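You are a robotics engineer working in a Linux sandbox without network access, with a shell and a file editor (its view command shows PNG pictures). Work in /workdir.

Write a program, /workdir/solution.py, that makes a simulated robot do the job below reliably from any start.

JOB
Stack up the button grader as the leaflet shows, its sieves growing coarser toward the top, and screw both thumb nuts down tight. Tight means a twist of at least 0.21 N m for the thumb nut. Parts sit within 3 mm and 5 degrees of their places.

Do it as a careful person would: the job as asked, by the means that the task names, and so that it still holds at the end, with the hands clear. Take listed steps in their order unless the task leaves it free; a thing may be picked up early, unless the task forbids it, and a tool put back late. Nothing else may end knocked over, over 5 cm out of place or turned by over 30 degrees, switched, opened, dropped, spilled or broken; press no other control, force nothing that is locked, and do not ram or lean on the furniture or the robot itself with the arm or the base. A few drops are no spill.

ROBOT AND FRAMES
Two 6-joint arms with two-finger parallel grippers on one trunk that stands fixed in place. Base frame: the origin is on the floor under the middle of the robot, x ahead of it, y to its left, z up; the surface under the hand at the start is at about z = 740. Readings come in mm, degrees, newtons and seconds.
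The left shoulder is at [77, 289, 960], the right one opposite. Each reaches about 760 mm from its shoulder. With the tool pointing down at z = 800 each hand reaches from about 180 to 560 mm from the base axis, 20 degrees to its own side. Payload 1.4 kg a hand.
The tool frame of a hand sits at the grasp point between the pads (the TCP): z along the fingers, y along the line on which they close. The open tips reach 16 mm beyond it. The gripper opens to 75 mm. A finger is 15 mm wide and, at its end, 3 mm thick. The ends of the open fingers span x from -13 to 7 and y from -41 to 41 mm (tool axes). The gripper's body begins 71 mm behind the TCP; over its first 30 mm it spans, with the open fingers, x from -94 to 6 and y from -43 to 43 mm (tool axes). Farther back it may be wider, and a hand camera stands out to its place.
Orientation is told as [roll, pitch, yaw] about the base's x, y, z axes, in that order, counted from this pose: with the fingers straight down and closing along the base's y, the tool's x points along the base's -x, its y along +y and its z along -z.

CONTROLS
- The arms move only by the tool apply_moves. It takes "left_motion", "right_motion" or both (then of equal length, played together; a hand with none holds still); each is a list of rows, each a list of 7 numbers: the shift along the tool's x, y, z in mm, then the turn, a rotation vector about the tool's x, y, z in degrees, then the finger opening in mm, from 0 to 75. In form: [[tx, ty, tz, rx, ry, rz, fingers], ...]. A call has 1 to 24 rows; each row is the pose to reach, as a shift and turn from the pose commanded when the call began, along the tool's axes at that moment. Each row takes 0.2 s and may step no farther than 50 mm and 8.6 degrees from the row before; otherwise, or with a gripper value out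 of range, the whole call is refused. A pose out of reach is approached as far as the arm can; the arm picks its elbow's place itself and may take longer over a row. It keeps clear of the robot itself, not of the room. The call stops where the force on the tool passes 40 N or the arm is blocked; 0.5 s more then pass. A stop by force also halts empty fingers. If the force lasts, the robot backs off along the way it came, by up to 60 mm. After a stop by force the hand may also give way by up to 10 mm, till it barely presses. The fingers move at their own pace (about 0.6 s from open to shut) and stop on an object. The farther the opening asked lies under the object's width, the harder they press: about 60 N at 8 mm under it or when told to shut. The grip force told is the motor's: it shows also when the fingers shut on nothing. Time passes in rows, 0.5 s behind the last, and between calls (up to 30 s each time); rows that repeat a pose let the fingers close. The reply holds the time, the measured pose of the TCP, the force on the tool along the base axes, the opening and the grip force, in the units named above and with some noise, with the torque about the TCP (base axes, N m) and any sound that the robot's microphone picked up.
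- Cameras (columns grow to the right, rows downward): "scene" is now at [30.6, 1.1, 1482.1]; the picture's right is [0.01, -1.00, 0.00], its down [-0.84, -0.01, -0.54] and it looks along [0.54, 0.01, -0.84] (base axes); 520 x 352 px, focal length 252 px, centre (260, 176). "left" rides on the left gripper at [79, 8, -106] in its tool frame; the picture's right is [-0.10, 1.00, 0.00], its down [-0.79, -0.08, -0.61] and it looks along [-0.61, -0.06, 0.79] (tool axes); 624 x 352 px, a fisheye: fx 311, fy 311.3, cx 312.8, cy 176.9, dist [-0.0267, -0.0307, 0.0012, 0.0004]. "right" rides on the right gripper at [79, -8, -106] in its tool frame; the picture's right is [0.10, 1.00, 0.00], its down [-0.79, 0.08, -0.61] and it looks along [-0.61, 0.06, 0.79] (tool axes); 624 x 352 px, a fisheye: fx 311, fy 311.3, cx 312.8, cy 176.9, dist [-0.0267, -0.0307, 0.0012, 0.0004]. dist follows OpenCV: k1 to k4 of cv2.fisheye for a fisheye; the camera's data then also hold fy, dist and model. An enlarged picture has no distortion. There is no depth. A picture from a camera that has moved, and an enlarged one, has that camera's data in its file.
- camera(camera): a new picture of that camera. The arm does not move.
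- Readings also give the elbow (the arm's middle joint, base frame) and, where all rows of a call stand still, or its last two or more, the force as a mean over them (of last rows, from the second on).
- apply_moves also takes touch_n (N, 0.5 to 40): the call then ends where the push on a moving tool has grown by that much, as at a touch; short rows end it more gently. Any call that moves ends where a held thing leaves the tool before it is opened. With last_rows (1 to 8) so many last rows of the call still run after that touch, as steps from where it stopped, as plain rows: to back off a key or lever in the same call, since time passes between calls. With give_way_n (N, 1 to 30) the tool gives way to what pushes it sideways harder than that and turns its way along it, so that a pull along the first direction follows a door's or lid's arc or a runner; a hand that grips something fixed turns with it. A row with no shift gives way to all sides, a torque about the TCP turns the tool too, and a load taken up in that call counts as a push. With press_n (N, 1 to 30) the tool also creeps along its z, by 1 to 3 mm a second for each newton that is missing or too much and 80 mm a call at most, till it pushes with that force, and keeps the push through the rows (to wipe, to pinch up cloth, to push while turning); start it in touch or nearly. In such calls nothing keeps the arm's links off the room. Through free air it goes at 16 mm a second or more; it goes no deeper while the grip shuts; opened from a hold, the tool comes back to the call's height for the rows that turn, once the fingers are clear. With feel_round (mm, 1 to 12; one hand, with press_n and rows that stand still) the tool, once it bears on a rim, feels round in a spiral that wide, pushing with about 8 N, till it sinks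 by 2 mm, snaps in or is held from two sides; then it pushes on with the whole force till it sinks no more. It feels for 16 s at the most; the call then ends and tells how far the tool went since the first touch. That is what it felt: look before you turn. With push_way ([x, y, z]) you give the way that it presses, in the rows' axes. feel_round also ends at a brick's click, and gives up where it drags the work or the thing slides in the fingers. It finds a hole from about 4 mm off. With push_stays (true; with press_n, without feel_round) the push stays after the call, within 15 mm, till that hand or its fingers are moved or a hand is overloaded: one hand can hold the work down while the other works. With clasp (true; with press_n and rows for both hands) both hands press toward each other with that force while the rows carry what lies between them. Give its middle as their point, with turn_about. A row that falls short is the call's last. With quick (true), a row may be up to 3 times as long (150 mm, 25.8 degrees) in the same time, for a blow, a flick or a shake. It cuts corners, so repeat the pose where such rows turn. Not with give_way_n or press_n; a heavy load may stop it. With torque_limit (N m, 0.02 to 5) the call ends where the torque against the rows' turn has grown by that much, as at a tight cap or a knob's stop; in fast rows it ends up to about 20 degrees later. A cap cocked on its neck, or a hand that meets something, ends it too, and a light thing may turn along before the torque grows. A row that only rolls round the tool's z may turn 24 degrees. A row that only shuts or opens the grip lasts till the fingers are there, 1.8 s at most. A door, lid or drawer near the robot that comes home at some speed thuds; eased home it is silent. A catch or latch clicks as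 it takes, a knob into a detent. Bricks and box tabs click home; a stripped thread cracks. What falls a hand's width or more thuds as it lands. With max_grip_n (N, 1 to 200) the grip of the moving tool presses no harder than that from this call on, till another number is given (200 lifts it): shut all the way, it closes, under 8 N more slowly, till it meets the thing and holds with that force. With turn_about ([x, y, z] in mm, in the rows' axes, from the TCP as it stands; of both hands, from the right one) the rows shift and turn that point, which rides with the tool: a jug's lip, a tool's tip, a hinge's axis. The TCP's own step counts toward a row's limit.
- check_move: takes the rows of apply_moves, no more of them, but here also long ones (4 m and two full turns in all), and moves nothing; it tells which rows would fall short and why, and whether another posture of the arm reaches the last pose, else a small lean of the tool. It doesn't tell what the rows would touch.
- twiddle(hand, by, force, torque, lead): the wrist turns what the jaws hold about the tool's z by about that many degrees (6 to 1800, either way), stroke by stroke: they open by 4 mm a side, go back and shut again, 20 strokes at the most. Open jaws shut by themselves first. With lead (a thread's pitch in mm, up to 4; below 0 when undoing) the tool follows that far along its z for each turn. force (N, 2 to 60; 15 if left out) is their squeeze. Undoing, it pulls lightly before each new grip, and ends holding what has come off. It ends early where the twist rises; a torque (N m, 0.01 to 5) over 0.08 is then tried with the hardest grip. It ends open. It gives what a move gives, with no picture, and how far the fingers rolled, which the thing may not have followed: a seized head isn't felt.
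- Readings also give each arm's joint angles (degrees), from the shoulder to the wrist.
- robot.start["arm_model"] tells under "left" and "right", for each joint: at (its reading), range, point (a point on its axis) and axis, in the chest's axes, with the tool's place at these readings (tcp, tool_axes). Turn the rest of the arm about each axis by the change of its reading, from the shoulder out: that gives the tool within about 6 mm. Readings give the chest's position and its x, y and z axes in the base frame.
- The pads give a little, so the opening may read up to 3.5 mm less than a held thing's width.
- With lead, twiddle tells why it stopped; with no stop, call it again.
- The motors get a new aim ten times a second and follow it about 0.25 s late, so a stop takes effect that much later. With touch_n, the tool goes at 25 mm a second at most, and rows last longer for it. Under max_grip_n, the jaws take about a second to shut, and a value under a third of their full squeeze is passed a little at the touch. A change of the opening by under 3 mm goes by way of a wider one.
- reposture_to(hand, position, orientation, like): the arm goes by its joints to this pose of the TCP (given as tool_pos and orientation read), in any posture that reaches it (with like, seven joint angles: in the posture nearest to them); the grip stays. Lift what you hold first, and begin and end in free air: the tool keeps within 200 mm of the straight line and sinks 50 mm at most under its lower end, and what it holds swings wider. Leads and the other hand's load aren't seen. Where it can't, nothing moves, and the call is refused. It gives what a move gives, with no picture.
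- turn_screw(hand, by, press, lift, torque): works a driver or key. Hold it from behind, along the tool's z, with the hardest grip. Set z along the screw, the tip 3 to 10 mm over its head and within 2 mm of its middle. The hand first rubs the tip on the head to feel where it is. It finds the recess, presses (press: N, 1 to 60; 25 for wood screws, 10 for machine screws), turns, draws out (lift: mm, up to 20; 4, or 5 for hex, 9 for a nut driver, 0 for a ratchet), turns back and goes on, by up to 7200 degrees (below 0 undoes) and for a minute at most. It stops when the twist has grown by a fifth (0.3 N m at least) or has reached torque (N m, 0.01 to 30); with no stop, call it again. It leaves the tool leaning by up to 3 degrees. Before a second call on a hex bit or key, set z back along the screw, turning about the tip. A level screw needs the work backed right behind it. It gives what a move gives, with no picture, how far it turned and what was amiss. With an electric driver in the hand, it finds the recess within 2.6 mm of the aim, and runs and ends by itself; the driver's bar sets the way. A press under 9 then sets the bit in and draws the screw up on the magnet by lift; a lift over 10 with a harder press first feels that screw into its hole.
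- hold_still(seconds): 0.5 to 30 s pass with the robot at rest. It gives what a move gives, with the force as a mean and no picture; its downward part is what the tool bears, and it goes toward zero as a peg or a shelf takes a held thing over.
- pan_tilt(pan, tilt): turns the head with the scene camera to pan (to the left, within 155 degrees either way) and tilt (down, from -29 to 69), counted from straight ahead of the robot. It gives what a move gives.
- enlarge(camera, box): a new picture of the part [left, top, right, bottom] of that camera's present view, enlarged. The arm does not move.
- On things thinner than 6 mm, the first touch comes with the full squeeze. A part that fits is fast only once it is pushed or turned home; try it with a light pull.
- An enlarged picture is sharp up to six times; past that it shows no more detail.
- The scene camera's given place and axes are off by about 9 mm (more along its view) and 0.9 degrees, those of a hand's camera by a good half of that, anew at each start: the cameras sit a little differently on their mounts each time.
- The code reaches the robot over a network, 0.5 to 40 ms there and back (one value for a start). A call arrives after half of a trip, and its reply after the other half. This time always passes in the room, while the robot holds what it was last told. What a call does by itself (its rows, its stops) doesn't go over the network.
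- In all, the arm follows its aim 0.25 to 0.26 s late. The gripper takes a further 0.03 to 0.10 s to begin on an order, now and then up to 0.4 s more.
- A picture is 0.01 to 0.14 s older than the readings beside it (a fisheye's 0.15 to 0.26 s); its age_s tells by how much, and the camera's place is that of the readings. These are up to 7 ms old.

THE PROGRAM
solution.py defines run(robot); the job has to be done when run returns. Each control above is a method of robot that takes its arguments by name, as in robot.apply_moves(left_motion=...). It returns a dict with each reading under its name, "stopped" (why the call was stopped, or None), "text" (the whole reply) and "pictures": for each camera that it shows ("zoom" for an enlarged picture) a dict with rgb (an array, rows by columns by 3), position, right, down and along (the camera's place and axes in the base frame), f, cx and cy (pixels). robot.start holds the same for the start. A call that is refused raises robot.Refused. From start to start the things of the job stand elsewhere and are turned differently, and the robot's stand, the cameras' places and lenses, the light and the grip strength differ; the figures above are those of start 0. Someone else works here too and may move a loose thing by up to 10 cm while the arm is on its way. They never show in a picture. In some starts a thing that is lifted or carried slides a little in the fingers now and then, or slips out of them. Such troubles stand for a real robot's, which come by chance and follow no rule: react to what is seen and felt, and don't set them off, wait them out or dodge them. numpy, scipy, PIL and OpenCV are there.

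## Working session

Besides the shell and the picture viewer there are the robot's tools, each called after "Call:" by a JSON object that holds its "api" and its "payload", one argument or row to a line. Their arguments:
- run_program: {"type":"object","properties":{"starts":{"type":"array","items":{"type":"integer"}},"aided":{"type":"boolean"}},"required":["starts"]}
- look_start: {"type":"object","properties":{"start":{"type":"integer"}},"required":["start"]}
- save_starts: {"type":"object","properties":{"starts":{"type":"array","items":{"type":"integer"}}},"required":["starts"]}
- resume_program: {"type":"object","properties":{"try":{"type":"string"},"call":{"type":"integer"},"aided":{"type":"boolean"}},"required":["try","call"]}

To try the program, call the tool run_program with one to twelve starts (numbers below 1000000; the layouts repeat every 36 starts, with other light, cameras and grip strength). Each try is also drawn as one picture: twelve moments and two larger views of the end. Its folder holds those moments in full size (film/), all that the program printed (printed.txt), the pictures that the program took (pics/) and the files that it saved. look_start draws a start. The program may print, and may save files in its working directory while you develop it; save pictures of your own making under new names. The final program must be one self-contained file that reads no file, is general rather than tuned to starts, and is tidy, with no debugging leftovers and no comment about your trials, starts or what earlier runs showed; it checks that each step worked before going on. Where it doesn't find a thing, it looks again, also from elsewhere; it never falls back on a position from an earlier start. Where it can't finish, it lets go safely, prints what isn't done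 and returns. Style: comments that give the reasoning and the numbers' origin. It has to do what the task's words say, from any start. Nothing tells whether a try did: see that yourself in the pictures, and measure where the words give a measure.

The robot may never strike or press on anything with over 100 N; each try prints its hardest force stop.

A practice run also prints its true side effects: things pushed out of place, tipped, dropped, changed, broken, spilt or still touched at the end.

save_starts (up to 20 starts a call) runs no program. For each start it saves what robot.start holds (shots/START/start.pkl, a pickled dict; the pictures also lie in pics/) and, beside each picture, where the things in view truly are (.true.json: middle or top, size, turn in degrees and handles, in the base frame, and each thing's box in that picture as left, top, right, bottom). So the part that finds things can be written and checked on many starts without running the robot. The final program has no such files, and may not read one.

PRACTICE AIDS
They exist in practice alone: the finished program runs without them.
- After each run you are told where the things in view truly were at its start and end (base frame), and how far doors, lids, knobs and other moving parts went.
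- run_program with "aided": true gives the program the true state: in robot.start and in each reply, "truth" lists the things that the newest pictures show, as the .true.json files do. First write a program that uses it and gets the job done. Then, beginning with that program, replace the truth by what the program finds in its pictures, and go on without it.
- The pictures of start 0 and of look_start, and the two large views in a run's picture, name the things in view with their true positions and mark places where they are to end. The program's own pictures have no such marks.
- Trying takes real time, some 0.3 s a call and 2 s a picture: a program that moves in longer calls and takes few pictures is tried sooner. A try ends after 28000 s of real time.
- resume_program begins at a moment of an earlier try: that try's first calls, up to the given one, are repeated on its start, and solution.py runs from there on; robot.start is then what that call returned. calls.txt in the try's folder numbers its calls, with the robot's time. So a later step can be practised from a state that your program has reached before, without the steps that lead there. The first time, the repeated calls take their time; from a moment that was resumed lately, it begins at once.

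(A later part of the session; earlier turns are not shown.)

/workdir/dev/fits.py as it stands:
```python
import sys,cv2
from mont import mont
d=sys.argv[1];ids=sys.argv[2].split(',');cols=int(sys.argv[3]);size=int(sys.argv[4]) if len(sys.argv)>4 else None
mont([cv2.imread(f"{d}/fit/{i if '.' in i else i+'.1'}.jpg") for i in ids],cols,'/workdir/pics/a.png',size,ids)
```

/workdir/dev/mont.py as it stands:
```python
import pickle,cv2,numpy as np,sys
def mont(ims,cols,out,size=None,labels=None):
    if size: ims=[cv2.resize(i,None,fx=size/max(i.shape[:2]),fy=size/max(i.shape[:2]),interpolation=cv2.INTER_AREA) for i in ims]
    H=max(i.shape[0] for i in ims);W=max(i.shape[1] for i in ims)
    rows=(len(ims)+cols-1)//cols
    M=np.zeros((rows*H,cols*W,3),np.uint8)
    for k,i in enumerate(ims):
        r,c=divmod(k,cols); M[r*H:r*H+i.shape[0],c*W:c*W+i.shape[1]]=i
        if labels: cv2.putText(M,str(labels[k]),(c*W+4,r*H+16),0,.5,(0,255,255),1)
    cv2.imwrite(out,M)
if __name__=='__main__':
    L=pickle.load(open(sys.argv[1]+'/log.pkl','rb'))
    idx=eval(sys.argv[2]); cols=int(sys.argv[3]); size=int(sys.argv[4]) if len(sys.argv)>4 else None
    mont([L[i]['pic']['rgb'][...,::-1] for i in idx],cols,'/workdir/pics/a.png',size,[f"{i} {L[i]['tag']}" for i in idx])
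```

```bash
cd /workdir; cat > dev/v.sh <<'E'
#!/bin/sh
# usage: v.sh run from to  (notes between two call numbers)
awk -v a=$2 -v b=$3 '{n=substr($1,2)+0; if (n>=a && n<=b) print}' /workdir/runs/$1/notes.txt | grep -v "${4:-  fit p}" | grep -v "joints allow" | sed 's/np.float64//g' | cut -c1-${5:-170}
E
chmod +x dev/v.sh; dev/v.sh 023_start1 412 2000 | grep -v "  turn" | grep -v "  err" | grep -v landed | grep -v CHECKP
```

```text
[413 636s] seen ['oran', 'purp', 'lid', 'clam'] [ 0.14  0.82 36.37 -0.5   6.1   2.31]
[414 640s] down [ 0.91 -1.99 26.02 -1.16 -1.06 -0.34] [-1.8, 1.3, 10.7]
[415 644s] stirred [ 0.69 -1.56 27.36 -1.52 -1.55 -0.17] [-3.0, 2.9, 2.8]
[417 645s] down seen [ 0.25 -2.01 28.66 -0.31  0.03 -0.09]
[420 648s] seen ['purp', 'lid', 'clam'] [-1.03 -0.14 52.07 -0.11  0.11 -0.18]
[423 651s] seen ['oran', 'purp', 'lid', 'clam'] [ 0.77  0.03 36.11  0.19 -0.   -0.05]
[424 655s] down [ 0.09 -1.29  1.02  0.   -0.27 -0.06] [-0.2, 0.4, 0.9]
[426 656s] down seen [ 0.4  -1.76  0.53  0.03 -0.33 -0.12]
[430 660s] released clamp bar True [ 0.59 -0.78  0.83  0.08  0.02 -0.06]
[431 663s] PICK collar 0.74 left 35 ((-48.0), (200.04425569831767), 0)
[440 680s] gripped collar 21.1 22.7 [ 1.31 -0.94  0.55 -0.13 -0.24 -0.16]
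[443 684s] in hand True [-1.88 -0.01  0.91 -0.06 -0.66  0.04]
[443 684s] place heading -40.0 0.06
[449 693s] seen ['pink', 'teal', 'oran', 'purp', 'lid', 'clam', 'coll'] [-1.5   0.96 36.43 -0.11 -0.02 -0.12]
[456 702s] seen ['pink', 'teal', 'oran', 'purp', 'lid', 'clam', 'coll'] [-0.16 -0.08 27.08 -0.11 -0.24  0.05]
[457 706s] down [-0.15 -0.64  0.27 -0.03 -0.1  -0.12] [0.8, -0.3, 2.2]
[459 707s] down seen [-0.03 -0.8   0.53 -0.02 -0.21 -0.12]
[463 711s] released collar True [-0.1  -0.64 -0.19  0.23 -0.2  -0.  ]
[464 714s] PICK collar 1.26 right 35 ((96.0), 60, 0)
[477 740s] gripped collar 20.6 20.8 [ 0.93  0.4   0.64 -0.07 -0.61  0.57]
[480 743s] in hand True [-0.4  -0.06  0.19  0.31 -0.15 -0.21]
[480 743s] place heading 16.0 0.1
[487 755s] seen ['lid', 'clam', 'coll'] [ 3.29 -2.78 41.51  0.42  0.06 -0.16]
[494 764s] seen ['lid', 'clam', 'coll'] [ 2.68 -2.5  27.2   0.21 -0.35 -0.44]
[495 767s] down [ 9.54 -0.42 17.29  0.87 -2.53 -0.45] [1.6, -0.4, 6.2]
[496 770s] stirred [ 9.95  1.49 17.81  1.45 -2.72 -0.31] [-1.5, -1.7, 1.8]
[498 772s] down seen [10.96  0.51 18.14  1.45 -2.38 -0.31]
[501 774s] seen ['lid', 'clam', 'coll'] [ 1.66 -3.28 33.33  0.18  0.35 -0.18]
[508 783s] seen ['lid', 'clam', 'coll'] [ 2.25 -1.32 26.61  0.33  0.05 -0.19]
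[509 786s] down [10.29 -0.12 16.87  0.89 -2.86 -0.42] [0.1, 0.5, 6.1]
[510 790s] stirred [10.7   0.85 17.65  1.22 -2.97 -0.45] [2.8, -0.4, 2.0]
[512 791s] down seen [11.27  0.69 18.12  1.22 -2.62 -0.47]
[515 794s] seen ['lid', 'clam', 'coll'] [ 1.   -3.51 35.21  0.13  0.14 -0.52]
[522 802s] seen ['lid', 'clam', 'coll'] [ 2.24 -2.97 26.63  0.14 -0.18 -0.56]
[523 806s] down [ 1.02 -0.45  1.53  0.61 -0.19  0.02] [0.6, -0.5, 1.6]
[524 809s] stirred [ 1.54 -0.23  0.3   0.77 -0.57 -0.03] [7.8, 2.9, 1.5]
[526 810s] down seen [ 1.54 -0.3   0.18  0.67 -0.38 -0.13]
[530 814s] released collar True [ 0.59 -0.08  0.37  0.21 -0.41  0.  ]
[531 816s] PICK thumb nut 0.44 right 28 ((48.0), 60, 0)
[543 835s] gripped thumb nut 31.2 25.5 [-0.35  1.7  -1.07 -0.05  0.11  0.31]
[546 838s] in hand True [ 0.32 -0.1   1.86 -0.07  0.74  0.04]
[546 838s] place heading 32.0 0.02
[553 849s] seen ['lid', 'clam', 'coll', 'thum'] [ 3.94 -4.09 20.28 -0.08  0.22 -0.75]
[560 858s] seen ['lid', 'clam', 'coll', 'thum'] [ 1.4  -2.78  7.38 -0.27  0.23 -0.36]
[561 860s] down [ 1.16 -1.22  2.6   0.36 -0.1  -0.13] [5.0, 1.8, 3.1]
[562 864s] stirred [ 1.02 -1.06  2.4   0.47 -0.05 -0.35] [-0.4, -1.2, 0.0]
[564 864s] down seen [ 1.34 -1.52  2.62  0.31  0.06 -0.4 ]
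[567 867s] seen ['lid', 'clam', 'coll', 'thum'] [ 2.02 -1.27 22.3   0.42  0.03 -0.09]
[574 876s] seen ['lid', 'clam', 'coll', 'thum'] [ 1.81 -1.82  8.64 -0.12  0.37 -0.37]
[575 878s] down [ 2.55 -1.42  2.45  0.    0.1  -0.31] [4.1, 2.0, 4.1]
[576 881s] stirred [ 2.85 -1.23  2.58  0.31 -0.41 -0.39] [3.5, -0.2, 2.5]
[578 882s] down seen [ 3.15 -1.46  2.76  0.19 -0.37 -0.43]
[581 885s] seen ['lid', 'clam', 'coll', 'thum'] [ 0.86 -1.32 21.25  0.42  0.08 -0.11]
[588 894s] seen ['lid', 'clam', 'coll', 'thum'] [ 1.03 -0.97 10.31  0.    0.02 -0.46]
[589 896s] down [ 1.4   0.15  2.86  0.3  -0.22 -0.06] [4.2, 2.4, 3.2]
[590 900s] stirred [ 3.24  1.95  2.54  0.91 -0.79 -0.24] [-2.4, -2.0, 0.7]
[592 901s] down seen [ 3.69  1.29  2.96  1.06 -0.78 -0.25]
[595 903s] seen ['lid', 'clam', 'coll', 'thum'] [ 1.06 -1.06 21.56  0.11  0.35 -0.24]
[602 912s] seen ['lid', 'clam', 'coll', 'thum'] [ 1.04 -1.24  7.82 -0.1   0.15 -0.26]
[603 914s] down [ 1.57  0.42  2.74  0.36 -0.05 -0.08] [4.1, 1.9, 5.5]
[604 917s] stirred [ 2.65  1.01  3.05  0.69 -0.55 -0.24] [4.9, 2.3, 2.5]
[606 918s] down seen [ 3.39 -0.54  3.18  0.79 -0.58 -0.32]
[606 918s] TROUBLE the thumb nut does not go into its seat
[607 921s] place heading 32.0 0.02
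[613 926s] seen ['lid', 'clam', 'coll', 'thum'] [ 1.59 -1.84 19.66 -0.09 -0.03 -0.36]
[618 932s] seen ['lid', 'clam', 'coll', 'thum'] [ 1.31 -0.42 11.17  0.3   0.01  0.04]
[619 934s] down [ 2.17 -1.36  3.    0.17 -0.38 -0.47] [2.0, 1.1, 2.2]
[620 938s] stirred [ 2.03 -0.87  2.79  0.44 -0.58 -0.42] [-2.4, -2.1, 0.3]
[622 938s] down seen [ 2.53 -0.91  3.12  0.38 -0.49 -0.48]
[625 941s] seen ['lid', 'clam', 'coll', 'thum'] [ 0.01 -2.42 20.36 -0.09  0.13 -0.33]
[632 950s] seen ['lid', 'clam', 'coll', 'thum'] [ 1.91 -1.09 10.92 -0.04  0.06 -0.28]
[633 952s] down [ 3.03 -0.24  3.35  0.34 -0.53 -0.28] [3.2, 2.0, 0.8]
[634 956s] stirred [ 2.46  0.23  3.32  0.6  -0.61 -0.18] [4.6, 1.9, 3.1]
[636 957s] down seen [ 3.37 -0.64  3.28  0.64 -0.7  -0.23]
[639 959s] seen ['lid', 'clam', 'coll', 'thum'] [-0.66 -1.4  19.26  0.06  0.26 -0.18]
[644 965s] seen ['lid', 'clam', 'coll', 'thum'] [ 0.62 -0.98  9.38  0.1   0.08  0.01]
[645 967s] down [ 1.45 -0.72  2.97  0.26 -0.32 -0.26] [4.4, 1.5, 3.8]
[646 970s] stirred [ 4.88  1.34  3.32  0.85 -1.24 -0.37] [7.2, 3.9, 3.7]
[648 971s] down seen [ 4.94  1.64  3.41  0.85 -1.2  -0.39]
[651 974s] seen ['lid', 'clam', 'coll', 'thum'] [ 0.58 -1.07 19.46 -0.02  0.02 -0.26]
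[654 977s] seen ['lid', 'clam', 'coll', 'thum'] [ 0.27 -0.54  8.6   0.19  0.14 -0.11]
[655 979s] down [ 1.38 -0.72  3.21  0.13 -0.23 -0.07] [4.6, 2.2, 4.2]
[656 982s] stirred [ 3.38  0.34  3.5   0.48 -0.62 -0.14] [1.2, -0.2, 1.3]
[658 983s] down seen [ 3.85 -0.75  3.28  0.61 -0.58 -0.28]
[658 983s] TROUBLE the thumb nut does not go into its seat
[659 985s] relay thumb nut 0.41 1 [400.  12.] 0.0
[668 999s] released thumb nut True [ 0.01  0.24  0.   -0.   -0.    0.  ]
[669 1001s] PICK thumb nut 0.44 right 28 ((40.0), 60, 0)
[680 1015s] gripped thumb nut 31.1 27.9 [ 1.75  0.16  0.12  0.01  0.21 -0.19]
[683 1018s] in hand True [-0.97 -0.18  0.94 -0.01  0.69  0.01]
[683 1018s] place heading 32.0 0.02
[689 1026s] seen ['lid', 'clam', 'coll', 'thum'] [ 1.77 -1.04 21.96  0.03  0.21 -0.25]
[694 1032s] seen ['lid', 'clam', 'coll', 'thum'] [ 1.16 -0.5   9.72 -0.14  0.21 -0.05]
[695 1034s] down [ 1.17 -0.41  3.09  0.08 -0.19 -0.04] [5.5, 2.1, 3.1]
[696 1037s] stirred [ 3.51  1.03  3.07  0.52 -0.85 -0.15] [2.5, 0.3, 1.4]
[698 1038s] down seen [ 3.6   1.    3.17  0.48 -0.87 -0.17]
[701 1041s] seen ['lid', 'clam', 'coll', 'thum'] [-0.41 -0.95 18.82 -0.31  0.5  -0.04]
[704 1044s] seen ['lid', 'clam', 'coll', 'thum'] [ 0.32 -0.68  6.89 -0.07  0.02 -0.02]
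[705 1046s] down [ 1.12  0.42  2.71  0.16 -0.19 -0.15] [4.9, 1.5, 1.7]
[706 1049s] stirred [ 2.37  1.12  2.92  0.52 -0.9  -0.01] [1.5, -0.3, 0.7]
[708 1050s] down seen [ 3.23  0.1   3.11  0.52 -0.9  -0.05]
[711 1053s] seen ['lid', 'clam', 'coll', 'thum'] [-0.09 -0.06 20.61 -0.01  0.27 -0.  ]
[716 1059s] seen ['lid', 'clam', 'coll', 'thum'] [ 0.32  0.53  9.3  -0.02  0.06 -0.03]
[717 1061s] down [ 3.28 -1.03  2.86  0.06 -0.43 -0.15] [2.8, 2.5, 1.4]
[718 1064s] stirred [ 4.82  0.37  3.09  0.58 -1.16 -0.16] [3.3, 2.5, 0.1]
[720 1066s] down seen [ 4.9   0.9   3.21  0.76 -1.21 -0.15]
[723 1068s] seen ['lid', 'clam', 'coll', 'thum'] [-0.43 -1.46 19.96 -0.09  0.19 -0.08]
[726 1071s] seen ['lid', 'clam', 'coll', 'thum'] [ 0.14  0.4   9.37 -0.01 -0.09  0.07]
[727 1073s] down [ 2.29 -1.04  2.82  0.21 -0.43 -0.24] [2.6, 1.6, 1.7]
[728 1076s] stirred [ 3.75  0.43  3.28  0.52 -1.04 -0.13] [6.1, 1.8, 2.6]
[730 1077s] down seen [ 3.93  0.14  3.19  0.53 -1.05 -0.13]
[730 1077s] TROUBLE the thumb nut does not go into its seat
[731 1079s] place heading 32.0 0.02
[737 1084s] seen ['lid', 'clam', 'coll', 'thum'] [ 0.51 -0.43 23.43  0.15 -0.12  0.01]
[740 1087s] seen ['lid', 'clam', 'coll', 'thum'] [ 0.13 -0.43  9.1  -0.22  0.1   0.01]
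[741 1089s] down [-0.26  0.11  2.37  0.1  -0.15 -0.01] [4.5, 1.5, 1.6]
[742 1092s] stirred [-2.05 -0.88  1.73 -0.12  0.25 -0.01] [5.2, 2.1, 1.7]
[744 1094s] down seen [-2.01 -1.61  1.47 -0.33  0.59 -0.04]
[748 1097s] released thumb nut True [ 0.55 -0.37 -0.36 -1.14  0.01  0.  ]
[749 1099s] SWEEP 0.84 ('right', 28, ((32.0), 30, 0)) [-32.  88.]
[755 1106s] watch ['lid', 'clam', 'coll', 'thum'] 6.6 6.66
[776 1145s] watch ['lid', 'clam', 'coll', 'thum'] 5.41 5.51
[797 1184s] watch ['lid', 'clam', 'coll', 'thum'] 4.26 4.25
[818 1223s] watch ['lid', 'clam', 'coll', 'thum'] 3.0 2.94
[839 1262s] watch ['lid', 'clam', 'coll', 'thum'] 1.69 1.66
[859 1299s] watch ['lid', 'clam', 'coll', 'thum'] 0.5 0.51
[861 1302s] PICK thumb nut 0.82 right 35 ((32.0), 60, 0)
[875 1326s] gripped thumb nut 31.2 26.8 [ 3.65  1.64  0.09  0.07 -0.15  0.08]
[878 1329s] in hand True [-2.36 -0.06  2.83 -0.14  0.38  0.1 ]
[878 1329s] place heading 16.0 0.06
[885 1341s] seen ['clam', 'coll', 'thum'] [ 2.16  1.18 20.28 -0.32 -0.1   0.05]
[892 1350s] seen ['clam', 'coll', 'thum'] [ 2.04  0.22  9.94 -0.16  0.02 -0.03]
[893 1352s] down [ 0.85  0.54  2.47 -0.01 -0.15 -0.11] [5.8, 0.8, 2.7]
[894 1356s] stirred [-0.97 -0.96  1.32 -0.29 -0.01 -0.27] [1.5, 0.2, -1.9]
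[896 1356s] down seen [-0.74 -1.13  1.43 -0.43  0.21 -0.25]
[900 1360s] released thumb nut True [ 0.62 -0.14  0.54 -1.03  1.    0.  ]
[901 1362s] SWEEP 1.14 ('right', 41, ((16.0), 30, 0)) [-32.  64.]
[907 1369s] watch ['clam', 'coll', 'thum'] 6.94 6.98
[925 1402s] watch ['clam', 'coll', 'thum'] 5.98 6.04
[943 1434s] watch ['clam', 'coll', 'thum'] 5.04 5.05
[961 1467s] watch ['clam', 'coll', 'thum'] 4.05 4.05
[979 1501s] watch ['clam', 'coll', 'thum'] 3.05 3.06
[997 1533s] watch ['clam', 'coll', 'thum'] 2.06 2.02
[1015 1567s] watch ['clam', 'coll', 'thum'] 1.02 0.99
[1026 1587s] SWEEP 0.79 ('right', 28, ((32.0), 30, 0)) [-32.  96.]
[1032 1596s] watch ['lid', 'clam', 'coll', 'thum'] 0.69 0.76
[1050 1616s] TWIST 0.04 idle 0.1 0.34
[1052 1620s] SWEEP 1.14 ('right', 41, ((16.0), 30, 0)) [-32.  64.]
[1058 1629s] watch ['clam', 'coll', 'thum'] 0.57 0.47
[1073 1646s] TWIST 0.11 idle 0.1 0.13
[1075 1649s] SWEEP 0.79 ('right', 28, ((32.0), 30, 0)) [-32.  96.]
[1081 1660s] watch ['lid', 'clam', 'coll', 'thum'] 0.49 0.52
[1099 1679s] TWIST 0.23 idle 0.1 0.1
[1101 1684s] SWEEP 1.14 ('right', 41, ((16.0), 30, 0)) [-32.  64.]
[1107 1692s] watch ['clam', 'coll', 'thum'] 0.22 0.21
[1117 1704s] TWIST 0.34 idle 0.1 0.02
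[1119 1707s] SWEEP 0.79 ('right', 28, ((32.0), 30, 0)) [-32.  96.]
[1125 1717s] watch ['lid', 'clam', 'coll', 'thum'] -0.1 0.7
[1132 1726s] TWIST 0.38 idle 0.1 0.59
[1137 1740s] cpu 135.46 pictures 234
```

View /workdir/runs/023_start1/film.png

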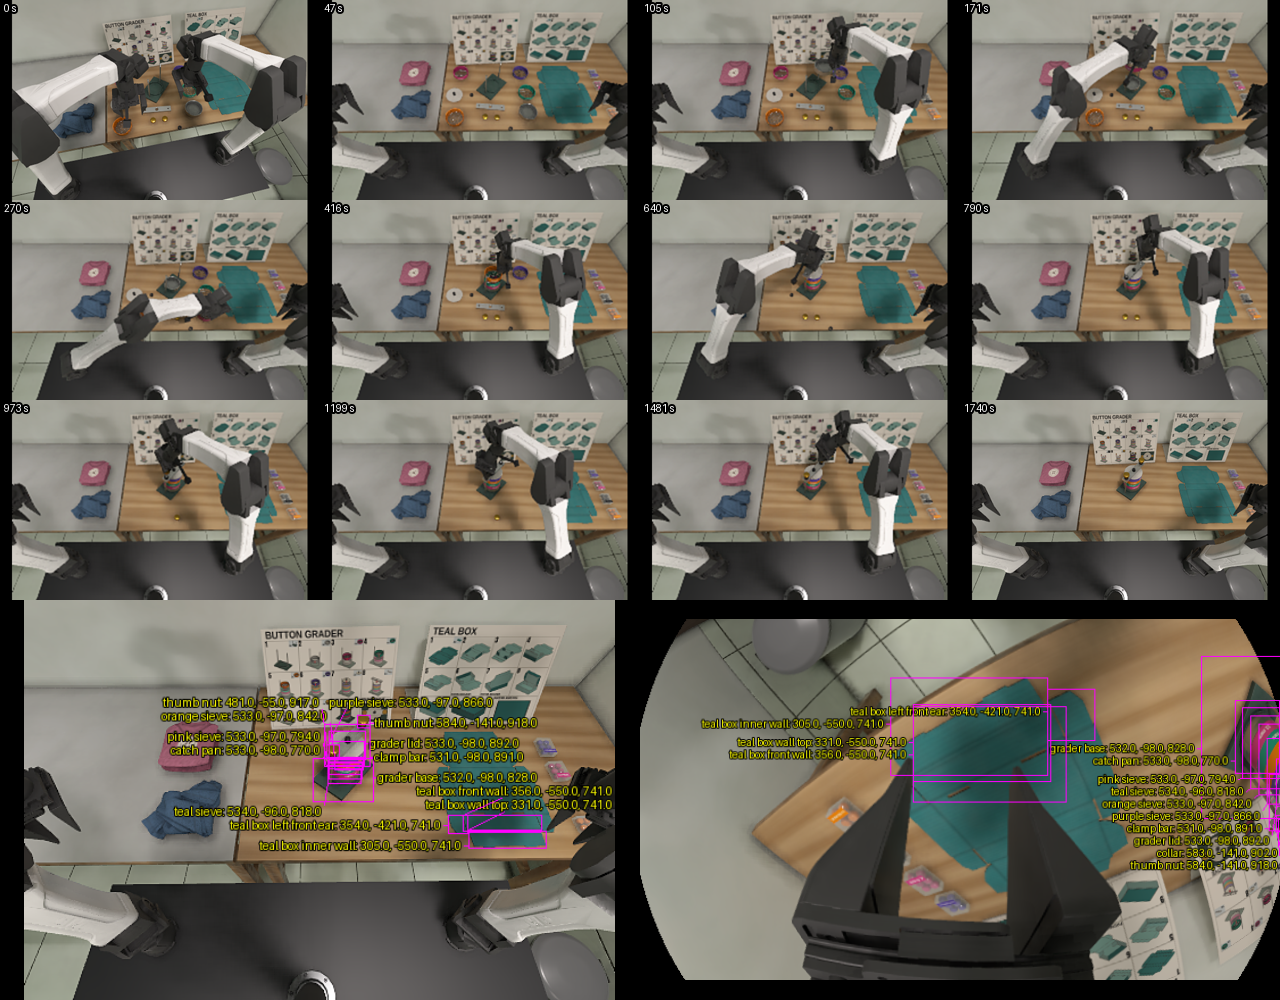

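```bash
cd /workdir; dev/v.sh 023_start2 40 700 | grep -v "  turn" | grep -v "  err" | grep -v CHECKP | grep -v "^.*seen \[" | grep -v landed
```

```text
[51 71s] hardship 1.45
[51 71s] rehearsed catch pan 1.02
[51 71s] rehearsed pink sieve 0.95
[51 71s] rehearsed teal sieve 0.81
[51 71s] rehearsed orange sieve 0.63
[51 71s] rehearsed purple sieve 0.8
[51 71s] rehearsed lid 0.66
[51 71s] rehearsed clamp bar 1.61
[51 71s] rehearsed collar 2.05
[51 71s] rehearsed collar 0.47
[51 71s] rehearsed thumb nut 0.45
[51 71s] rehearsed thumb nut 0.46
[51 71s] PICK catch pan 1.02 right 35 ((16.0), 60, 0)
[60 94s] gripped catch pan 3.8 33.6 [ 0.2  -0.74  0.86 -0.12  0.09 -0.19]
[63 97s] in hand True [-1.64  0.23 -0.64  0.25  0.1  -0.18]
[63 97s] place heading 48.0 0.2
[76 119s] down [-2.42 -0.76  3.79 -0.43  0.43  0.39] [-3.1, -2.3, 3.0]
[77 123s] stirred [-2.51 -0.19  1.7  -0.1   0.25 -0.15] [-0.5, -1.2, 0.2]
[83 128s] released catch pan True [-0.82  1.58  0.65 -0.09  0.04 -0.  ]
[84 131s] PICK pink sieve 0.96 left 35 ((-16.0), 60, 0)
[97 158s] gripped pink sieve 3.5 33.3 [ 0.61  0.19  0.93 -0.04 -0.01  0.22]
[100 161s] in hand True [-0.74 -0.57  0.64 -0.19 -1.71  0.14]
[100 161s] place heading -72.0 0.23
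[110 177s] down [ 5.17 -3.06  6.65 -0.5  -1.17 -0.29] [1.1, 0.4, 3.2]
[111 180s] stirred [ 6.99 -5.07  7.09 -1.01 -1.44 -0.12] [4.7, -2.7, -1.6]
[120 190s] down [-1.12  0.25  0.72  0.26  0.23 -0.1 ] [-1.2, 1.5, 3.6]
[126 196s] released pink sieve True [ 0.15  1.24  0.43 -0.09  0.04  0.  ]
[127 199s] PICK teal sieve 0.81 right 35 ((24.0), 60, 0)
[140 226s] gripped teal sieve 3.6 33.2 [ 0.16  0.28  0.08 -0.1   0.11  0.21]
[143 229s] in hand True [-0.32  0.33  0.63  0.69 -0.7  -0.49]
[143 229s] place heading 48.0 0.09
[154 248s] down [ 3.34  1.91  6.39  0.4  -0.85 -0.08] [-1.2, -1.8, 2.2]
[155 251s] stirred [ 4.86  3.05  6.89  0.52 -1.49 -0.16] [2.6, 1.1, -1.0]
[166 264s] down [ 0.29  0.23  0.85 -0.22  0.09 -0.12] [0.6, 0.3, 2.4]
[172 269s] released teal sieve True [ 0.23  0.16  0.77 -0.1   0.08  0.  ]
[173 273s] PICK orange sieve 0.63 left 28 ((-16.0), 60, 0)
[186 302s] gripped orange sieve 3.4 33.4 [ 2.44 -0.93  2.65 -0.1  -0.35  0.24]
[189 305s] in hand True [-3.03  0.06 -1.71 -0.88 -0.44  0.47]
[189 305s] place heading -64.0 0.11
[200 324s] down [ 0.31  0.08 -0.03  0.14 -0.11  0.1 ] [-2.7, 2.0, 2.2]
[206 329s] released orange sieve True [ 0.76 -0.27  0.22 -0.19 -0.07  0.  ]
[207 332s] PICK purple sieve 0.81 right 35 ((16.0), 60, 0)
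[220 359s] gripped purple sieve 3.3 33.7 [ 1.25 -1.24  1.77 -0.29 -0.23 -0.16]
[223 362s] in hand True [-1.21 -0.15 -1.5   1.93 -1.11 -1.35]
[223 362s] place heading 48.0 0.1
[233 376s] down [ 0.41 -0.36  0.21 -0.03 -0.1   0.14] [0.2, 1.4, 2.1]
[239 382s] released purple sieve True [-0.48  0.14  2.2  -0.24 -0.15 -0.  ]
[240 385s] PICK lid 0.68 left 28 ((-8.0), 60, 0)
[253 411s] gripped lid 14.8 35.7 [ 0.51  1.35  0.16  0.24 -0.24  0.05]
[256 414s] in hand True [-0.38  0.09 -0.18 -0.12 -0.48  0.06]
[256 414s] place heading -32.0 0.33
[267 432s] down [ 1.04 -1.2   0.28 -0.29 -0.19 -0.03] [4.5, -3.5, 0.7]
[273 437s] released lid True [-0.55 -0.97  0.41 -0.29  0.04  0.  ]
[274 440s] PICK clamp bar 1.63 right 41 ((83.8275778524881), (200.0841671488747), 0)
[287 470s] gripped clamp bar 31.6 55.0 [ 1.01  0.48  0.27 -0.06  0.13 -0.15]
[290 474s] in hand False [-0.62  0.    0.18  0.    0.    0.  ]
[290 474s] place heading 75.21 0.41
[302 494s] down [11.3   9.96 31.09  3.39 -3.98  0.25] [7.3, 2.6, 6.5]
[303 497s] stirred [11.   11.32 30.75  3.8  -3.98  0.49] [-5.4, -2.6, 1.1]
[308 501s] TROUBLE a pose is out of the right arm's reach
[309 504s] place heading 0 inf
[309 504s] TROUBLE the clamp bar cannot be seated as it is held
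[309 504s] relay clamp bar 1.63 2 [ 400. -156.] 0.0
[319 522s] released clamp bar True [-4.5   3.52 -0.01 -0.    0.01  1.89]
[320 524s] PICK clamp bar 1.39 right 41 ((1.8604073008856972), 60, 0)
[329 535s] gripped clamp bar 31.5 54.9 [ 0.93  0.59  0.58  0.26 -0.36 -0.1 ]
[332 538s] in hand True [-1.15  0.12  0.48 -0.23 -0.29  0.28]
[332 538s] place heading 75.53 0.4
[345 561s] down [12.97 13.35 38.2   4.05 -5.    0.59] [3.6, 1.1, 13.2]
[346 564s] stirred [12.98 14.6  38.87  4.5  -5.09  0.64] [2.4, 1.3, 5.0]
[359 582s] down [ 9.22  7.03 49.43  3.56 -5.02  0.24] [3.2, 0.6, 9.5]
[360 585s] stirred [10.39 11.   48.99  4.83 -5.33  0.38] [-4.4, -3.6, 6.4]
[362 586s] TROUBLE a pose is out of the right arm's reach
[363 589s] place heading 0 inf
[363 589s] TROUBLE the clamp bar cannot be seated as it is held
[363 589s] relay clamp bar 1.51 1 [ 400. -156.] 0.0
[373 606s] released clamp bar True [-1.46  3.57  0.01  0.    0.    5.76]
[374 609s] PICK clamp bar 1.36 right 41 ((5.180455301656735), 60, 0)
[385 624s] gripped clamp bar 31.8 54.3 [ 2.1   0.52  0.73  0.07 -0.21  0.1 ]
[388 626s] in hand True [-1.89  0.13  0.98 -0.17 -0.21 -0.03]
[388 626s] place heading 75.37 0.4
[399 646s] down [-1.    2.44 24.52  2.2  -0.49 -0.08] [-2.5, -4.5, 8.1]
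[400 650s] stirred [-0.86  2.48 25.03  2.4  -0.41 -0.02] [2.1, -1.2, 5.8]
[409 661s] down [-2.57  1.39  1.64  0.7   0.29  0.38] [-8.0, -3.7, 3.0]
[410 664s] stirred [-1.02  0.95  2.88  0.41  0.14  0.24] [7.1, 3.1, 0.4]
[421 680s] down [-1.25  1.08 15.91  1.46 -0.49  0.54] [2.5, 0.6, 2.2]
[422 683s] stirred [-0.71  0.5   2.36  0.57 -0.02  0.26] [11.4, 4.9, 2.3]
[428 688s] released clamp bar True [0.13 0.52 1.03 0.02 0.13 0.31]
[429 691s] PICK collar 1.32 left 35 ((80.0), 60, 0)
[442 717s] gripped collar 20.7 21.4 [ 1.02  0.39  0.36  0.13 -0.13 -0.11]
[445 720s] in hand True [-0.06 -0.72  0.42  0.11  5.02 -0.08]
[445 720s] place heading -24.0 0.05
[455 736s] down [-1.44 -0.47  1.13 -0.14  0.28 -0.05] [0.2, -0.2, 4.2]
[461 742s] released collar True [-0.44  0.04  0.1  -0.25 -0.04 -0.  ]
[462 744s] PICK collar 0.47 right 28 ((56.0), 60, 0)
[475 773s] gripped collar 20.9 21.9 [ 0.21  0.6   0.66  0.1   0.09 -0.08]
[478 776s] in hand True [-0.91  0.06  0.23 -0.06 -0.49  0.03]
[478 776s] place heading 32.0 0.07
[489 796s] down [-0.9   0.65  0.18  0.07 -0.14  0.11] [-2.8, -2.1, 1.8]
[495 802s] released collar True [ 0.42  0.54  0.3  -0.31 -0.02  0.  ]
[496 803s] PICK thumb nut 0.45 right 28 ((48.0), 60, 0)
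[505 817s] gripped thumb nut 30.5 25.8 [ 0.7   1.12  1.91  0.23  0.16 -0.03]
[508 820s] in hand True [-1.62  0.12 -1.12 -0.35  0.39  0.18]
[508 820s] place heading 32.0 0.02
[520 838s] down [-1.24  0.08  1.41  0.19 -0.14  0.05] [5.9, 2.5, 2.5]
[521 841s] stirred [-1.4  -0.12  1.43  0.1  -0.14  0.  ] [5.9, 2.6, 0.1]
[527 847s] released thumb nut True [ 0.13 -0.09 -0.23  0.76  1.5  -0.  ]
[528 848s] SWEEP 0.89 ('right', 35, ((32.0), 30, 0)) [-32.  88.]
[534 856s] watch ['clam', 'coll', 'coll', 'thum'] 6.74 6.85
[555 896s] watch ['clam', 'coll', 'coll', 'thum'] 5.6 5.73
[576 935s] watch ['clam', 'coll', 'coll', 'thum'] 4.48 4.4
[597 974s] watch ['clam', 'coll', 'coll', 'thum'] 3.15 3.18
[618 1013s] watch ['oran', 'clam', 'coll', 'coll', 'thum'] 1.93 1.98
[639 1052s] watch ['oran', 'clam', 'coll', 'coll', 'thum'] 0.73 0.75
[646 1064s] PICK thumb nut 0.45 left 28 ((-56.0), 60, 0)
[660 1093s] gripped thumb nut 30.9 25.9 [ 0.72 -0.24  1.12 -0.19 -0.01  0.13]
[663 1096s] in hand True [-0.83  0.18 -0.78 -0.05  0.4   0.03]
[663 1096s] place heading -24.0 0.03
[674 1112s] down [-0.37 -0.22  0.19 -0.07  0.09 -0.27] [0.5, -0.4, 1.6]
[680 1117s] released thumb nut True [-0.1  -0.06 -0.2   1.4  -0.54 -0.  ]
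[681 1119s] SWEEP 0.85 ('left', 35, ((-24.0), 30, 0)) [-88.  40.]
[687 1127s] watch ['lid', 'clam', 'coll', 'thum'] 5.73 5.97
```

```bash
cd /workdir; dev/v.sh 023_start7 40 700 | grep -v "  turn" | grep -v "  err" | grep -v CHECKP | grep -v "^.*seen \[" | grep -v landed | grep -v rehearsed
```

```text
[51 72s] hardship 1.9
[51 72s] PICK catch pan 0.96 right 28 ((24.0), 60, 0)
[60 93s] gripped catch pan 3.4 34.0 [ 0.7  -0.46  1.46 -0.22 -0.14 -0.27]
[63 96s] in hand True [-2.33 -0.17 -0.82 -0.57  0.15  0.3 ]
[63 96s] place heading -8.0 0.41
[76 118s] down [ 1.06  0.52  4.95  0.15 -0.2  -0.17] [-1.2, -1.0, 3.6]
[77 121s] stirred [ 0.83 -0.2   1.4  -0.21 -0.36 -0.02] [4.2, 2.1, -1.9]
[83 127s] released catch pan True [-0.92 -1.66  0.62  0.05 -0.03 -0.  ]
[84 130s] PICK pink sieve 1.31 left 41 ((0.0), 60, 0)
[97 156s] gripped pink sieve 3.4 34.7 [-0.77 -1.2  -0.21 -0.    0.28 -0.28]
[100 159s] in hand True [ 0.81  0.41  0.58  0.71 -1.28 -0.61]
[100 159s] place heading -40.0 0.37
[112 178s] down [-0.07 -1.5   0.53 -0.29 -0.02 -0.23] [-4.5, 2.9, 2.0]
[118 182s] released pink sieve True [ 0.1  -0.49  0.6   0.09  0.05  0.  ]
[119 186s] PICK teal sieve 0.6 right 28 ((0.0), 60, 0)
[127 204s] TROUBLE the teal sieve is not where it was seen
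[138 213s] survey: missing []
[138 213s] PICK teal sieve 0.62 right 28 ((8.0), 60, 0)
[148 229s] gripped teal sieve 3.2 34.4 [ 0.97  2.25  0.81  0.32 -0.09 -0.1 ]
[151 232s] in hand True [-2.83  0.45 -0.66 -1.85 -0.52  0.98]
[151 232s] place heading 0.0 0.16
[162 251s] down [ 1.28  0.39  2.62  0.11 -0.55 -0.1 ] [0.2, -0.4, 1.4]
[163 254s] stirred [ 1.28  0.58  1.23  0.11 -0.35 -0.21] [8.9, 3.3, 0.0]
[169 260s] released teal sieve True [ 1.07  0.57  0.92  0.06 -0.05  0.  ]
[170 263s] PICK orange sieve 0.57 right 28 ((48.0), 60, 0)
[179 277s] gripped orange sieve 3.4 35.1 [ 0.29  0.04  0.51  0.01  0.06 -0.13]
[182 280s] in hand True [-2.6  -0.08  0.75 -0.2   0.14  0.1 ]
[182 280s] place heading 8.0 0.06
[192 295s] down [ 1.31 -0.03  0.86  0.11 -0.58 -0.16] [1.8, 0.3, 2.9]
[198 300s] released orange sieve True [ 1.09  0.37  0.82  0.12 -0.24  0.  ]
[199 303s] PICK purple sieve 0.57 right 28 ((-8.0), 60, 0)
[208 316s] gripped purple sieve 3.2 34.6 [0.69 1.65 1.66 0.37 0.03 0.27]
[211 319s] in hand True [-2.97  0.65 -1.24 -1.75 -0.52  0.93]
[211 319s] place heading 8.0 0.1
[221 334s] down [ 1.1   1.    0.8   0.23 -0.35  0.1 ] [1.3, -0.4, 3.4]
[227 339s] released purple sieve True [ 0.74  1.08  0.56  0.15 -0.24 -0.  ]
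[228 342s] PICK lid 0.85 right 35 ((48.0), 60, 0)
[237 355s] gripped lid 14.9 33.9 [ 0.63 -0.18  1.52  0.09 -0.05 -0.09]
[240 358s] in hand True [-1.85  0.11 -1.29 -0.07 -0.32  0.05]
[240 358s] place heading 16.0 0.07
[250 371s] down [ 1.89  1.21  0.45  0.24 -0.46  0.11] [0.8, -0.1, 2.2]
[256 376s] released lid True [ 0.77  1.36  1.05  0.31 -0.27 -0.  ]
[257 379s] PICK clamp bar 1.29 left 41 ((-89.80857640720549), (200.07282872452356), 0)
[270 408s] gripped clamp bar 31.6 46.9 [ 0.38 -0.74  0.48 -0.13 -0.03  0.04]
[273 413s] in hand True [-1.21  0.05  0.31 -0.15 -0.19  0.18]
[273 413s] place heading -23.22 0.07
[287 433s] down [-0.51 -0.9  -0.22 -0.   -0.13 -0.1 ] [1.4, 0.5, 3.3]
[293 438s] released clamp bar True [-0.03 -1.2   0.19  0.18  0.04 -0.07]
[294 440s] PICK collar 0.44 right 20 ((48.0), 60, 0)
[307 468s] gripped collar 20.8 21.9 [ 1.46  1.05  0.63  0.13 -0.15 -0.22]
[310 471s] in hand True [-2.3  -0.02  0.11 -0.08 -0.35  0.03]
[310 471s] place heading 32.0 0.21
[321 492s] down [-0.33  0.8   2.75  0.25 -0.29  0.01] [2.2, 0.2, 0.6]
[322 495s] stirred [-1.14  0.34  0.75  0.09 -0.03  0.2 ] [5.7, 3.7, 2.4]
[328 501s] released collar True [-0.41 -0.08 -0.43 -0.15 -0.13  0.  ]
[329 503s] PICK collar 0.97 right 41 ((64.0), 60, 0)
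[339 519s] gripped collar 20.8 21.7 [ 0.49  0.57  0.2   0.14 -0.05 -0.21]
[342 522s] in hand True [-0.75  0.03  0.54  0.13 -0.5  -0.11]
[342 522s] place heading 24.0 0.08
[353 538s] down [-0.27 -0.35  0.83 -0.02 -0.17  0.02] [1.3, 0.3, 1.4]
[359 542s] released collar True [ 0.06 -0.11 -0.25  0.24 -0.32 -0.  ]
[360 544s] PICK thumb nut 0.43 right 28 ((48.0), 60, 0)
[369 558s] gripped thumb nut 30.5 27.1 [ 0.58  0.38  1.22  0.07  0.12 -0.25]
[372 561s] in hand True [-0.97  0.07 -0.02  0.04  1.64 -0.02]
[372 561s] place heading 32.0 0.01
[382 575s] down [ 0.41  0.31 -0.33 -0.05 -0.05  0.14] [2.6, 2.4, 3.0]
[388 579s] released thumb nut True [-0.43  0.05  0.33 -0.91  0.22 -0.  ]
[389 581s] SWEEP 0.79 ('right', 28, ((32.0), 30, 0)) [-32.  96.]
[395 589s] watch ['clam', 'coll', 'thum'] 6.72 6.71
[416 630s] watch ['clam', 'coll', 'thum'] 5.38 5.49
[437 670s] watch ['clam', 'coll', 'thum'] 4.15 4.18
[458 711s] watch ['clam', 'coll', 'thum'] 2.84 2.82
[479 752s] watch ['clam', 'coll', 'thum'] 1.49 1.55
[498 789s] watch ['clam', 'coll', 'thum'] 0.5 0.51
[500 792s] PICK thumb nut 1.09 right 41 ((32.0), 60, 0)
[503 800s]   TEXT right hand out of reach, approached as far as the arm can: row 1 (row 1: the arm would meet the robot's body; short by 10.0 mm and 1.0 degrees)
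[504 801s] TROUBLE the right arm stopped: out of reach
[505 802s]   TEXT right hand out of reach, approached as far as the arm can: row 1 (row 1: the arm would meet the robot's body; short by 11.0 mm and 2.0 degrees)
[506 802s] TROUBLE the right arm stopped: out of reach
[506 802s] PICK thumb nut 1.09 right 41 ((32.0), 60, 0)
[507 804s]   TEXT right hand out of reach, approached as far as the arm can: row 1 (row 1: the arm would meet the robot's body; short by 6.0 mm and 1.0 degrees)
[508 804s] TROUBLE the right arm stopped: out of reach
[508 804s] PICK thumb nut 1.09 right 41 ((32.0), 60, 0)
[509 805s]   TEXT right hand out of reach, approached as far as the arm can: row 1 (row 1: the arm would meet the robot's body; short by 8.0 mm and 1.0 degrees)
[510 806s] TROUBLE the right arm stopped: out of reach
[510 806s] PICK thumb nut 1.09 right 41 ((32.0), 60, 0)
[511 807s]   TEXT right hand out of reach, approached as far as the arm can: row 1 (row 1: the arm would meet the robot's body; short by 8.0 mm and 1.0 degrees)
[512 808s] TROUBLE the right arm stopped: out of reach
[512 808s] PICK thumb nut 1.09 right 41 ((32.0), 60, 0)
[513 809s]   TEXT right hand out of reach, approached as far as the arm can: row 1 (row 1: the arm would meet the robot's body; short by 8.0 mm and 1.0 degrees)
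[514 810s] TROUBLE the right arm stopped: out of reach
[514 810s] PICK thumb nut 1.09 right 41 ((32.0), 60, 0)
[515 811s]   TEXT right hand out of reach, approached as far as the arm can: row 1 (row 1: the arm would meet the robot's body; short by 9.0 mm and 2.0 degrees)
[516 812s] TROUBLE the right arm stopped: out of reach
[516 812s] Traceback (most recent call last):
[516 812s] cpu 72.74 pictures 122
```

```bash
cd /workdir; dev/v.sh 023_start2 287 428 xxx | grep -v CHECKP | cut -c1-150 | head -90
```

```text
[287 470s] gripped clamp bar 31.6 55.0 [ 1.01  0.48  0.27 -0.06  0.13 -0.15]
[287 470s]   err clam(-8.6,-9.1,-0.1)
[290 474s]   fit p84.1 right f=343 teal=0.54 oran=0.65 lid=0.73 clam=0.38 thum=1.00
[290 474s]   fit p84.2 right f=343 teal=0.54 oran=0.65 lid=0.73 thum=1.00
[290 474s]   fit p84.3 right f=343 clam=0.25
[290 474s]   fit p84.4 right f=343 clam=0.37
[290 474s] in hand False [-0.62  0.    0.18  0.    0.    0.  ]
[290 474s]   err clam(-9.4,-8.7,0.5)
[290 474s] place heading 75.21 0.41
[293 480s]   fit p85.1 right f=313 teal=0.38 oran=0.68 purp=0.77 lid=1.00 clam=0.49 coll=1.00
[293 480s]   fit p85.2 right f=313 oran=0.68 purp=0.77 lid=1.00 coll=1.00
[293 480s]   fit p85.3 right f=313 clam=0.32
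[293 480s]   fit p85.4 right f=313 clam=0.40
[296 483s]   fit p86.1 right f=344 oran=0.58 purp=0.81 lid=0.98 clam=0.53 coll=1.00
[296 483s] seen ['oran', 'purp', 'lid', 'clam', 'coll'] [ 1.84  1.14 49.84  4.72 -0.79  0.45]
[296 483s]   err lid(-7.9,-9.6,-0.3) clam(-8.9,-10.6,1.5)
[297 485s]     landed [-0.44 -1.47 -3.66 -0.43  0.32 -0.1 ]
[299 488s]     landed [-1.35  0.01 -0.9  -0.29  0.39  0.07]
[301 489s]   fit p87.1 right f=356 teal=0.43 oran=0.69 purp=0.91 lid=0.89 clam=0.30 coll=1.00
[301 489s]   fit p87.2 right f=356 oran=0.69 purp=0.91 lid=0.89 coll=1.00
[301 489s]   fit p87.3 right f=356 clam=0.43
[301 489s]   fit p87.4 right f=356 clam=0.26
[301 489s] seen ['oran', 'purp', 'lid', 'coll'] [ 1.78 -0.45 37.19  0.22 -0.35  0.05]
[301 489s]   err lid(-8.0,-9.7,-0.3) clam(-8.9,-10.7,0.9 t4)
[302 494s] down [11.3   9.96 31.09  3.39 -3.98  0.25] [7.3, 2.6, 6.5]
[303 497s] stirred [11.   11.32 30.75  3.8  -3.98  0.49] [-5.4, -2.6, 1.1]
[305 498s]   fit p88.1 right f=356 oran=0.62 purp=0.79 lid=0.84 clam=0.48 coll=1.00
[305 498s]   fit p88.2 right f=356 oran=0.62 purp=0.79 lid=0.86 coll=1.00
[305 498s]   fit p88.3 right f=356 clam=0.51
[305 498s] down seen [10.14 11.77 35.99  4.63 -0.85  0.68]
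[305 498s]   err lid(-8.0,-9.7,-0.2) clam(-9.6,-12.0,4.7 t3)
[308 501s]   fit p89.1 right f=343 teal=0.50 oran=0.76 purp=0.95 lid=0.88 clam=0.43 coll=1.00
[308 501s]   fit p89.2 right f=343 teal=0.50 oran=0.76 purp=0.95 lid=0.88 coll=1.00
[308 501s]   fit p89.3 right f=343 clam=0.47
[308 501s]   fit p89.4 right f=343 clam=0.64
[308 501s] seen ['teal', 'oran', 'purp', 'lid', 'coll', 'clam'] [  2.52   8.73  57.68   2.75 -11.39  -0.45]
[308 501s]   err lid(-8.0,-9.8,-0.2) clam(-7.3,-1.8,18.2 t6)
[308 501s] TROUBLE a pose is out of the right arm's reach
[309 504s] place heading 0 inf
[309 504s] TROUBLE the clamp bar cannot be seated as it is held
[309 504s] relay clamp bar 1.63 2 [ 400. -156.] 0.0
[314 515s]   fit p90.1 right f=371 base=0.88 catc=0.04 pink=0.96 teal=1.00 clam=0.41
[314 515s]   fit p90.2 right f=371 base=0.88 pink=0.92 teal=1.00
[314 515s]   fit p90.3 right f=371 clam=0.66
[319 522s]   fit p91.1 right f=404 base=0.89 catc=0.00 pink=1.00 clam=1.00
[319 522s]   fit p91.2 right f=404 base=0.89 pink=1.00 clam=1.00
[319 522s] released clamp bar True [-4.5   3.52 -0.01 -0.    0.01  1.89]
[319 522s]   err base(-2.4,-13.3,-0.3) clam(-5.7,-13.6,-0.0)
[320 524s] PICK clamp bar 1.39 right 41 ((1.8604073008856972), 60, 0)
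[324 529s]   fit p92.1 right f=459 base=0.84 catc=0.00 pink=0.93 teal=0.97 oran=0.95 clam=1.00
[324 529s]   fit p92.2 right f=459 base=0.82 pink=0.93 teal=0.97 oran=0.95 clam=1.00
[327 532s]   fit p93.1 right f=393 base=0.81 catc=0.09 pink=0.98 teal=1.00 clam=1.00
[327 532s]   fit p93.2 right f=393 base=0.81 pink=0.98 teal=1.00 clam=1.00
[328 534s]     landed [ 0.87  0.73  0.46  0.4  -0.35  0.03]
[329 535s] gripped clamp bar 31.5 54.9 [ 0.93  0.59  0.58  0.26 -0.36 -0.1 ]
[329 535s]   err clam(-5.8,-13.6,0.0)
[332 538s]   fit p94.1 right f=344 base=0.86 catc=0.00 pink=0.95 teal=0.92 oran=0.97 clam=0.97
[332 538s]   fit p94.2 right f=344 base=0.90 pink=0.95 teal=0.92 oran=0.97 clam=0.97
[332 538s] in hand True [-1.15  0.12  0.48 -0.23 -0.29  0.28]
[332 538s]   err clam(-4.6,-13.7,0.6 t1)
[332 538s] place heading 75.53 0.4
[336 548s]   fit p95.1 right f=313 teal=0.44 oran=0.69 purp=0.79 lid=0.89 clam=0.54 coll=1.00
[336 548s]   fit p95.2 right f=313 oran=0.69 purp=0.79 lid=0.89 clam=0.54 coll=1.00
[339 550s]   fit p96.1 right f=350 oran=0.60 purp=0.81 lid=0.94 clam=0.55 coll=1.00
[339 550s] seen ['oran', 'purp', 'lid', 'clam', 'coll'] [ 0.26 -1.28 51.2   0.45 -0.2   0.08]
[339 550s]   err lid(-2.6,-12.8,-0.2) clam(-3.0,-13.6,3.9 t1)
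[340 553s]     landed [-0.19 -1.47 -4.55 -0.29  0.35 -0.16]
[342 556s]     landed [-0.9  -0.24  0.08 -0.02  0.    0.12]
[344 557s]   fit p97.1 right f=351 teal=0.32 oran=0.71 purp=0.92 lid=0.80 clam=0.47 coll=1.00
[344 557s]   fit p97.2 right f=351 oran=0.71 purp=0.92 lid=0.80 coll=1.00
[344 557s]   fit p97.3 right f=351 clam=0.55
[344 557s] seen ['oran', 'purp', 'lid', 'coll', 'clam'] [-0.3   0.7  41.5   4.14  2.78  0.87]
[344 557s]   err lid(-2.6,-12.8,-0.2) clam(-4.3,-13.0,9.2 t1)
[345 561s] down [12.97 13.35 38.2   4.05 -5.    0.59] [3.6, 1.1, 13.2]
[346 564s] stirred [12.98 14.6  38.87  4.5  -5.09  0.64] [2.4, 1.3, 5.0]
[348 565s]   fit p98.1 right f=351 oran=0.59 purp=0.77 lid=0.97 clam=0.53 coll=0.90
[348 565s] down seen [13.51 15.66 40.53  5.26 -5.02  0.91]
[348 565s]   err lid(-2.6,-12.8,-0.2) clam(-5.3,-13.1,8.2 t7)
[351 568s]   fit p99.1 right f=349 teal=0.45 oran=0.72 purp=0.91 lid=0.93 clam=0.48 coll=1.00
[351 568s]   fit p99.2 right f=349 oran=0.72 purp=0.91 lid=0.93 coll=1.00
[351 568s]   fit p99.3 right f=349 clam=0.45
[351 568s]   fit p99.4 right f=349 clam=0.49
[351 568s] seen ['oran', 'purp', 'lid', 'coll'] [-0.23  0.66 47.63  0.29 -0.18  0.33]
[351 568s]   err lid(-2.6,-12.8,-0.2) clam(-4.5,-12.6,8.3 t7)
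[352 571s]     landed [-2.9  -2.8  -8.49 -0.76  1.11  0.03]
[354 574s]     landed [-3.19 -2.82 -8.49 -1.    1.28 -0.05]
[356 576s]     landed [-2.72 -2.31 -8.61 -0.67  1.12 -0.09]
[358 577s]   fit p100.1 right f=349 teal=0.37 oran=0.70 purp=0.79 lid=0.95 clam=0.49 coll=1.00
[358 577s]   fit p100.2 right f=349 oran=0.70 purp=0.79 lid=0.94 coll=1.00
[358 577s]   fit p100.3 right f=349 clam=0.47
```

```bash
cd /workdir/dev; python3 fits.py ../runs/023_start2 84.1,85.1,87.1,94.1,96.1,97.1 3 520; python3 - <<'E'
import cv2
E
```

```text
(no output)
```

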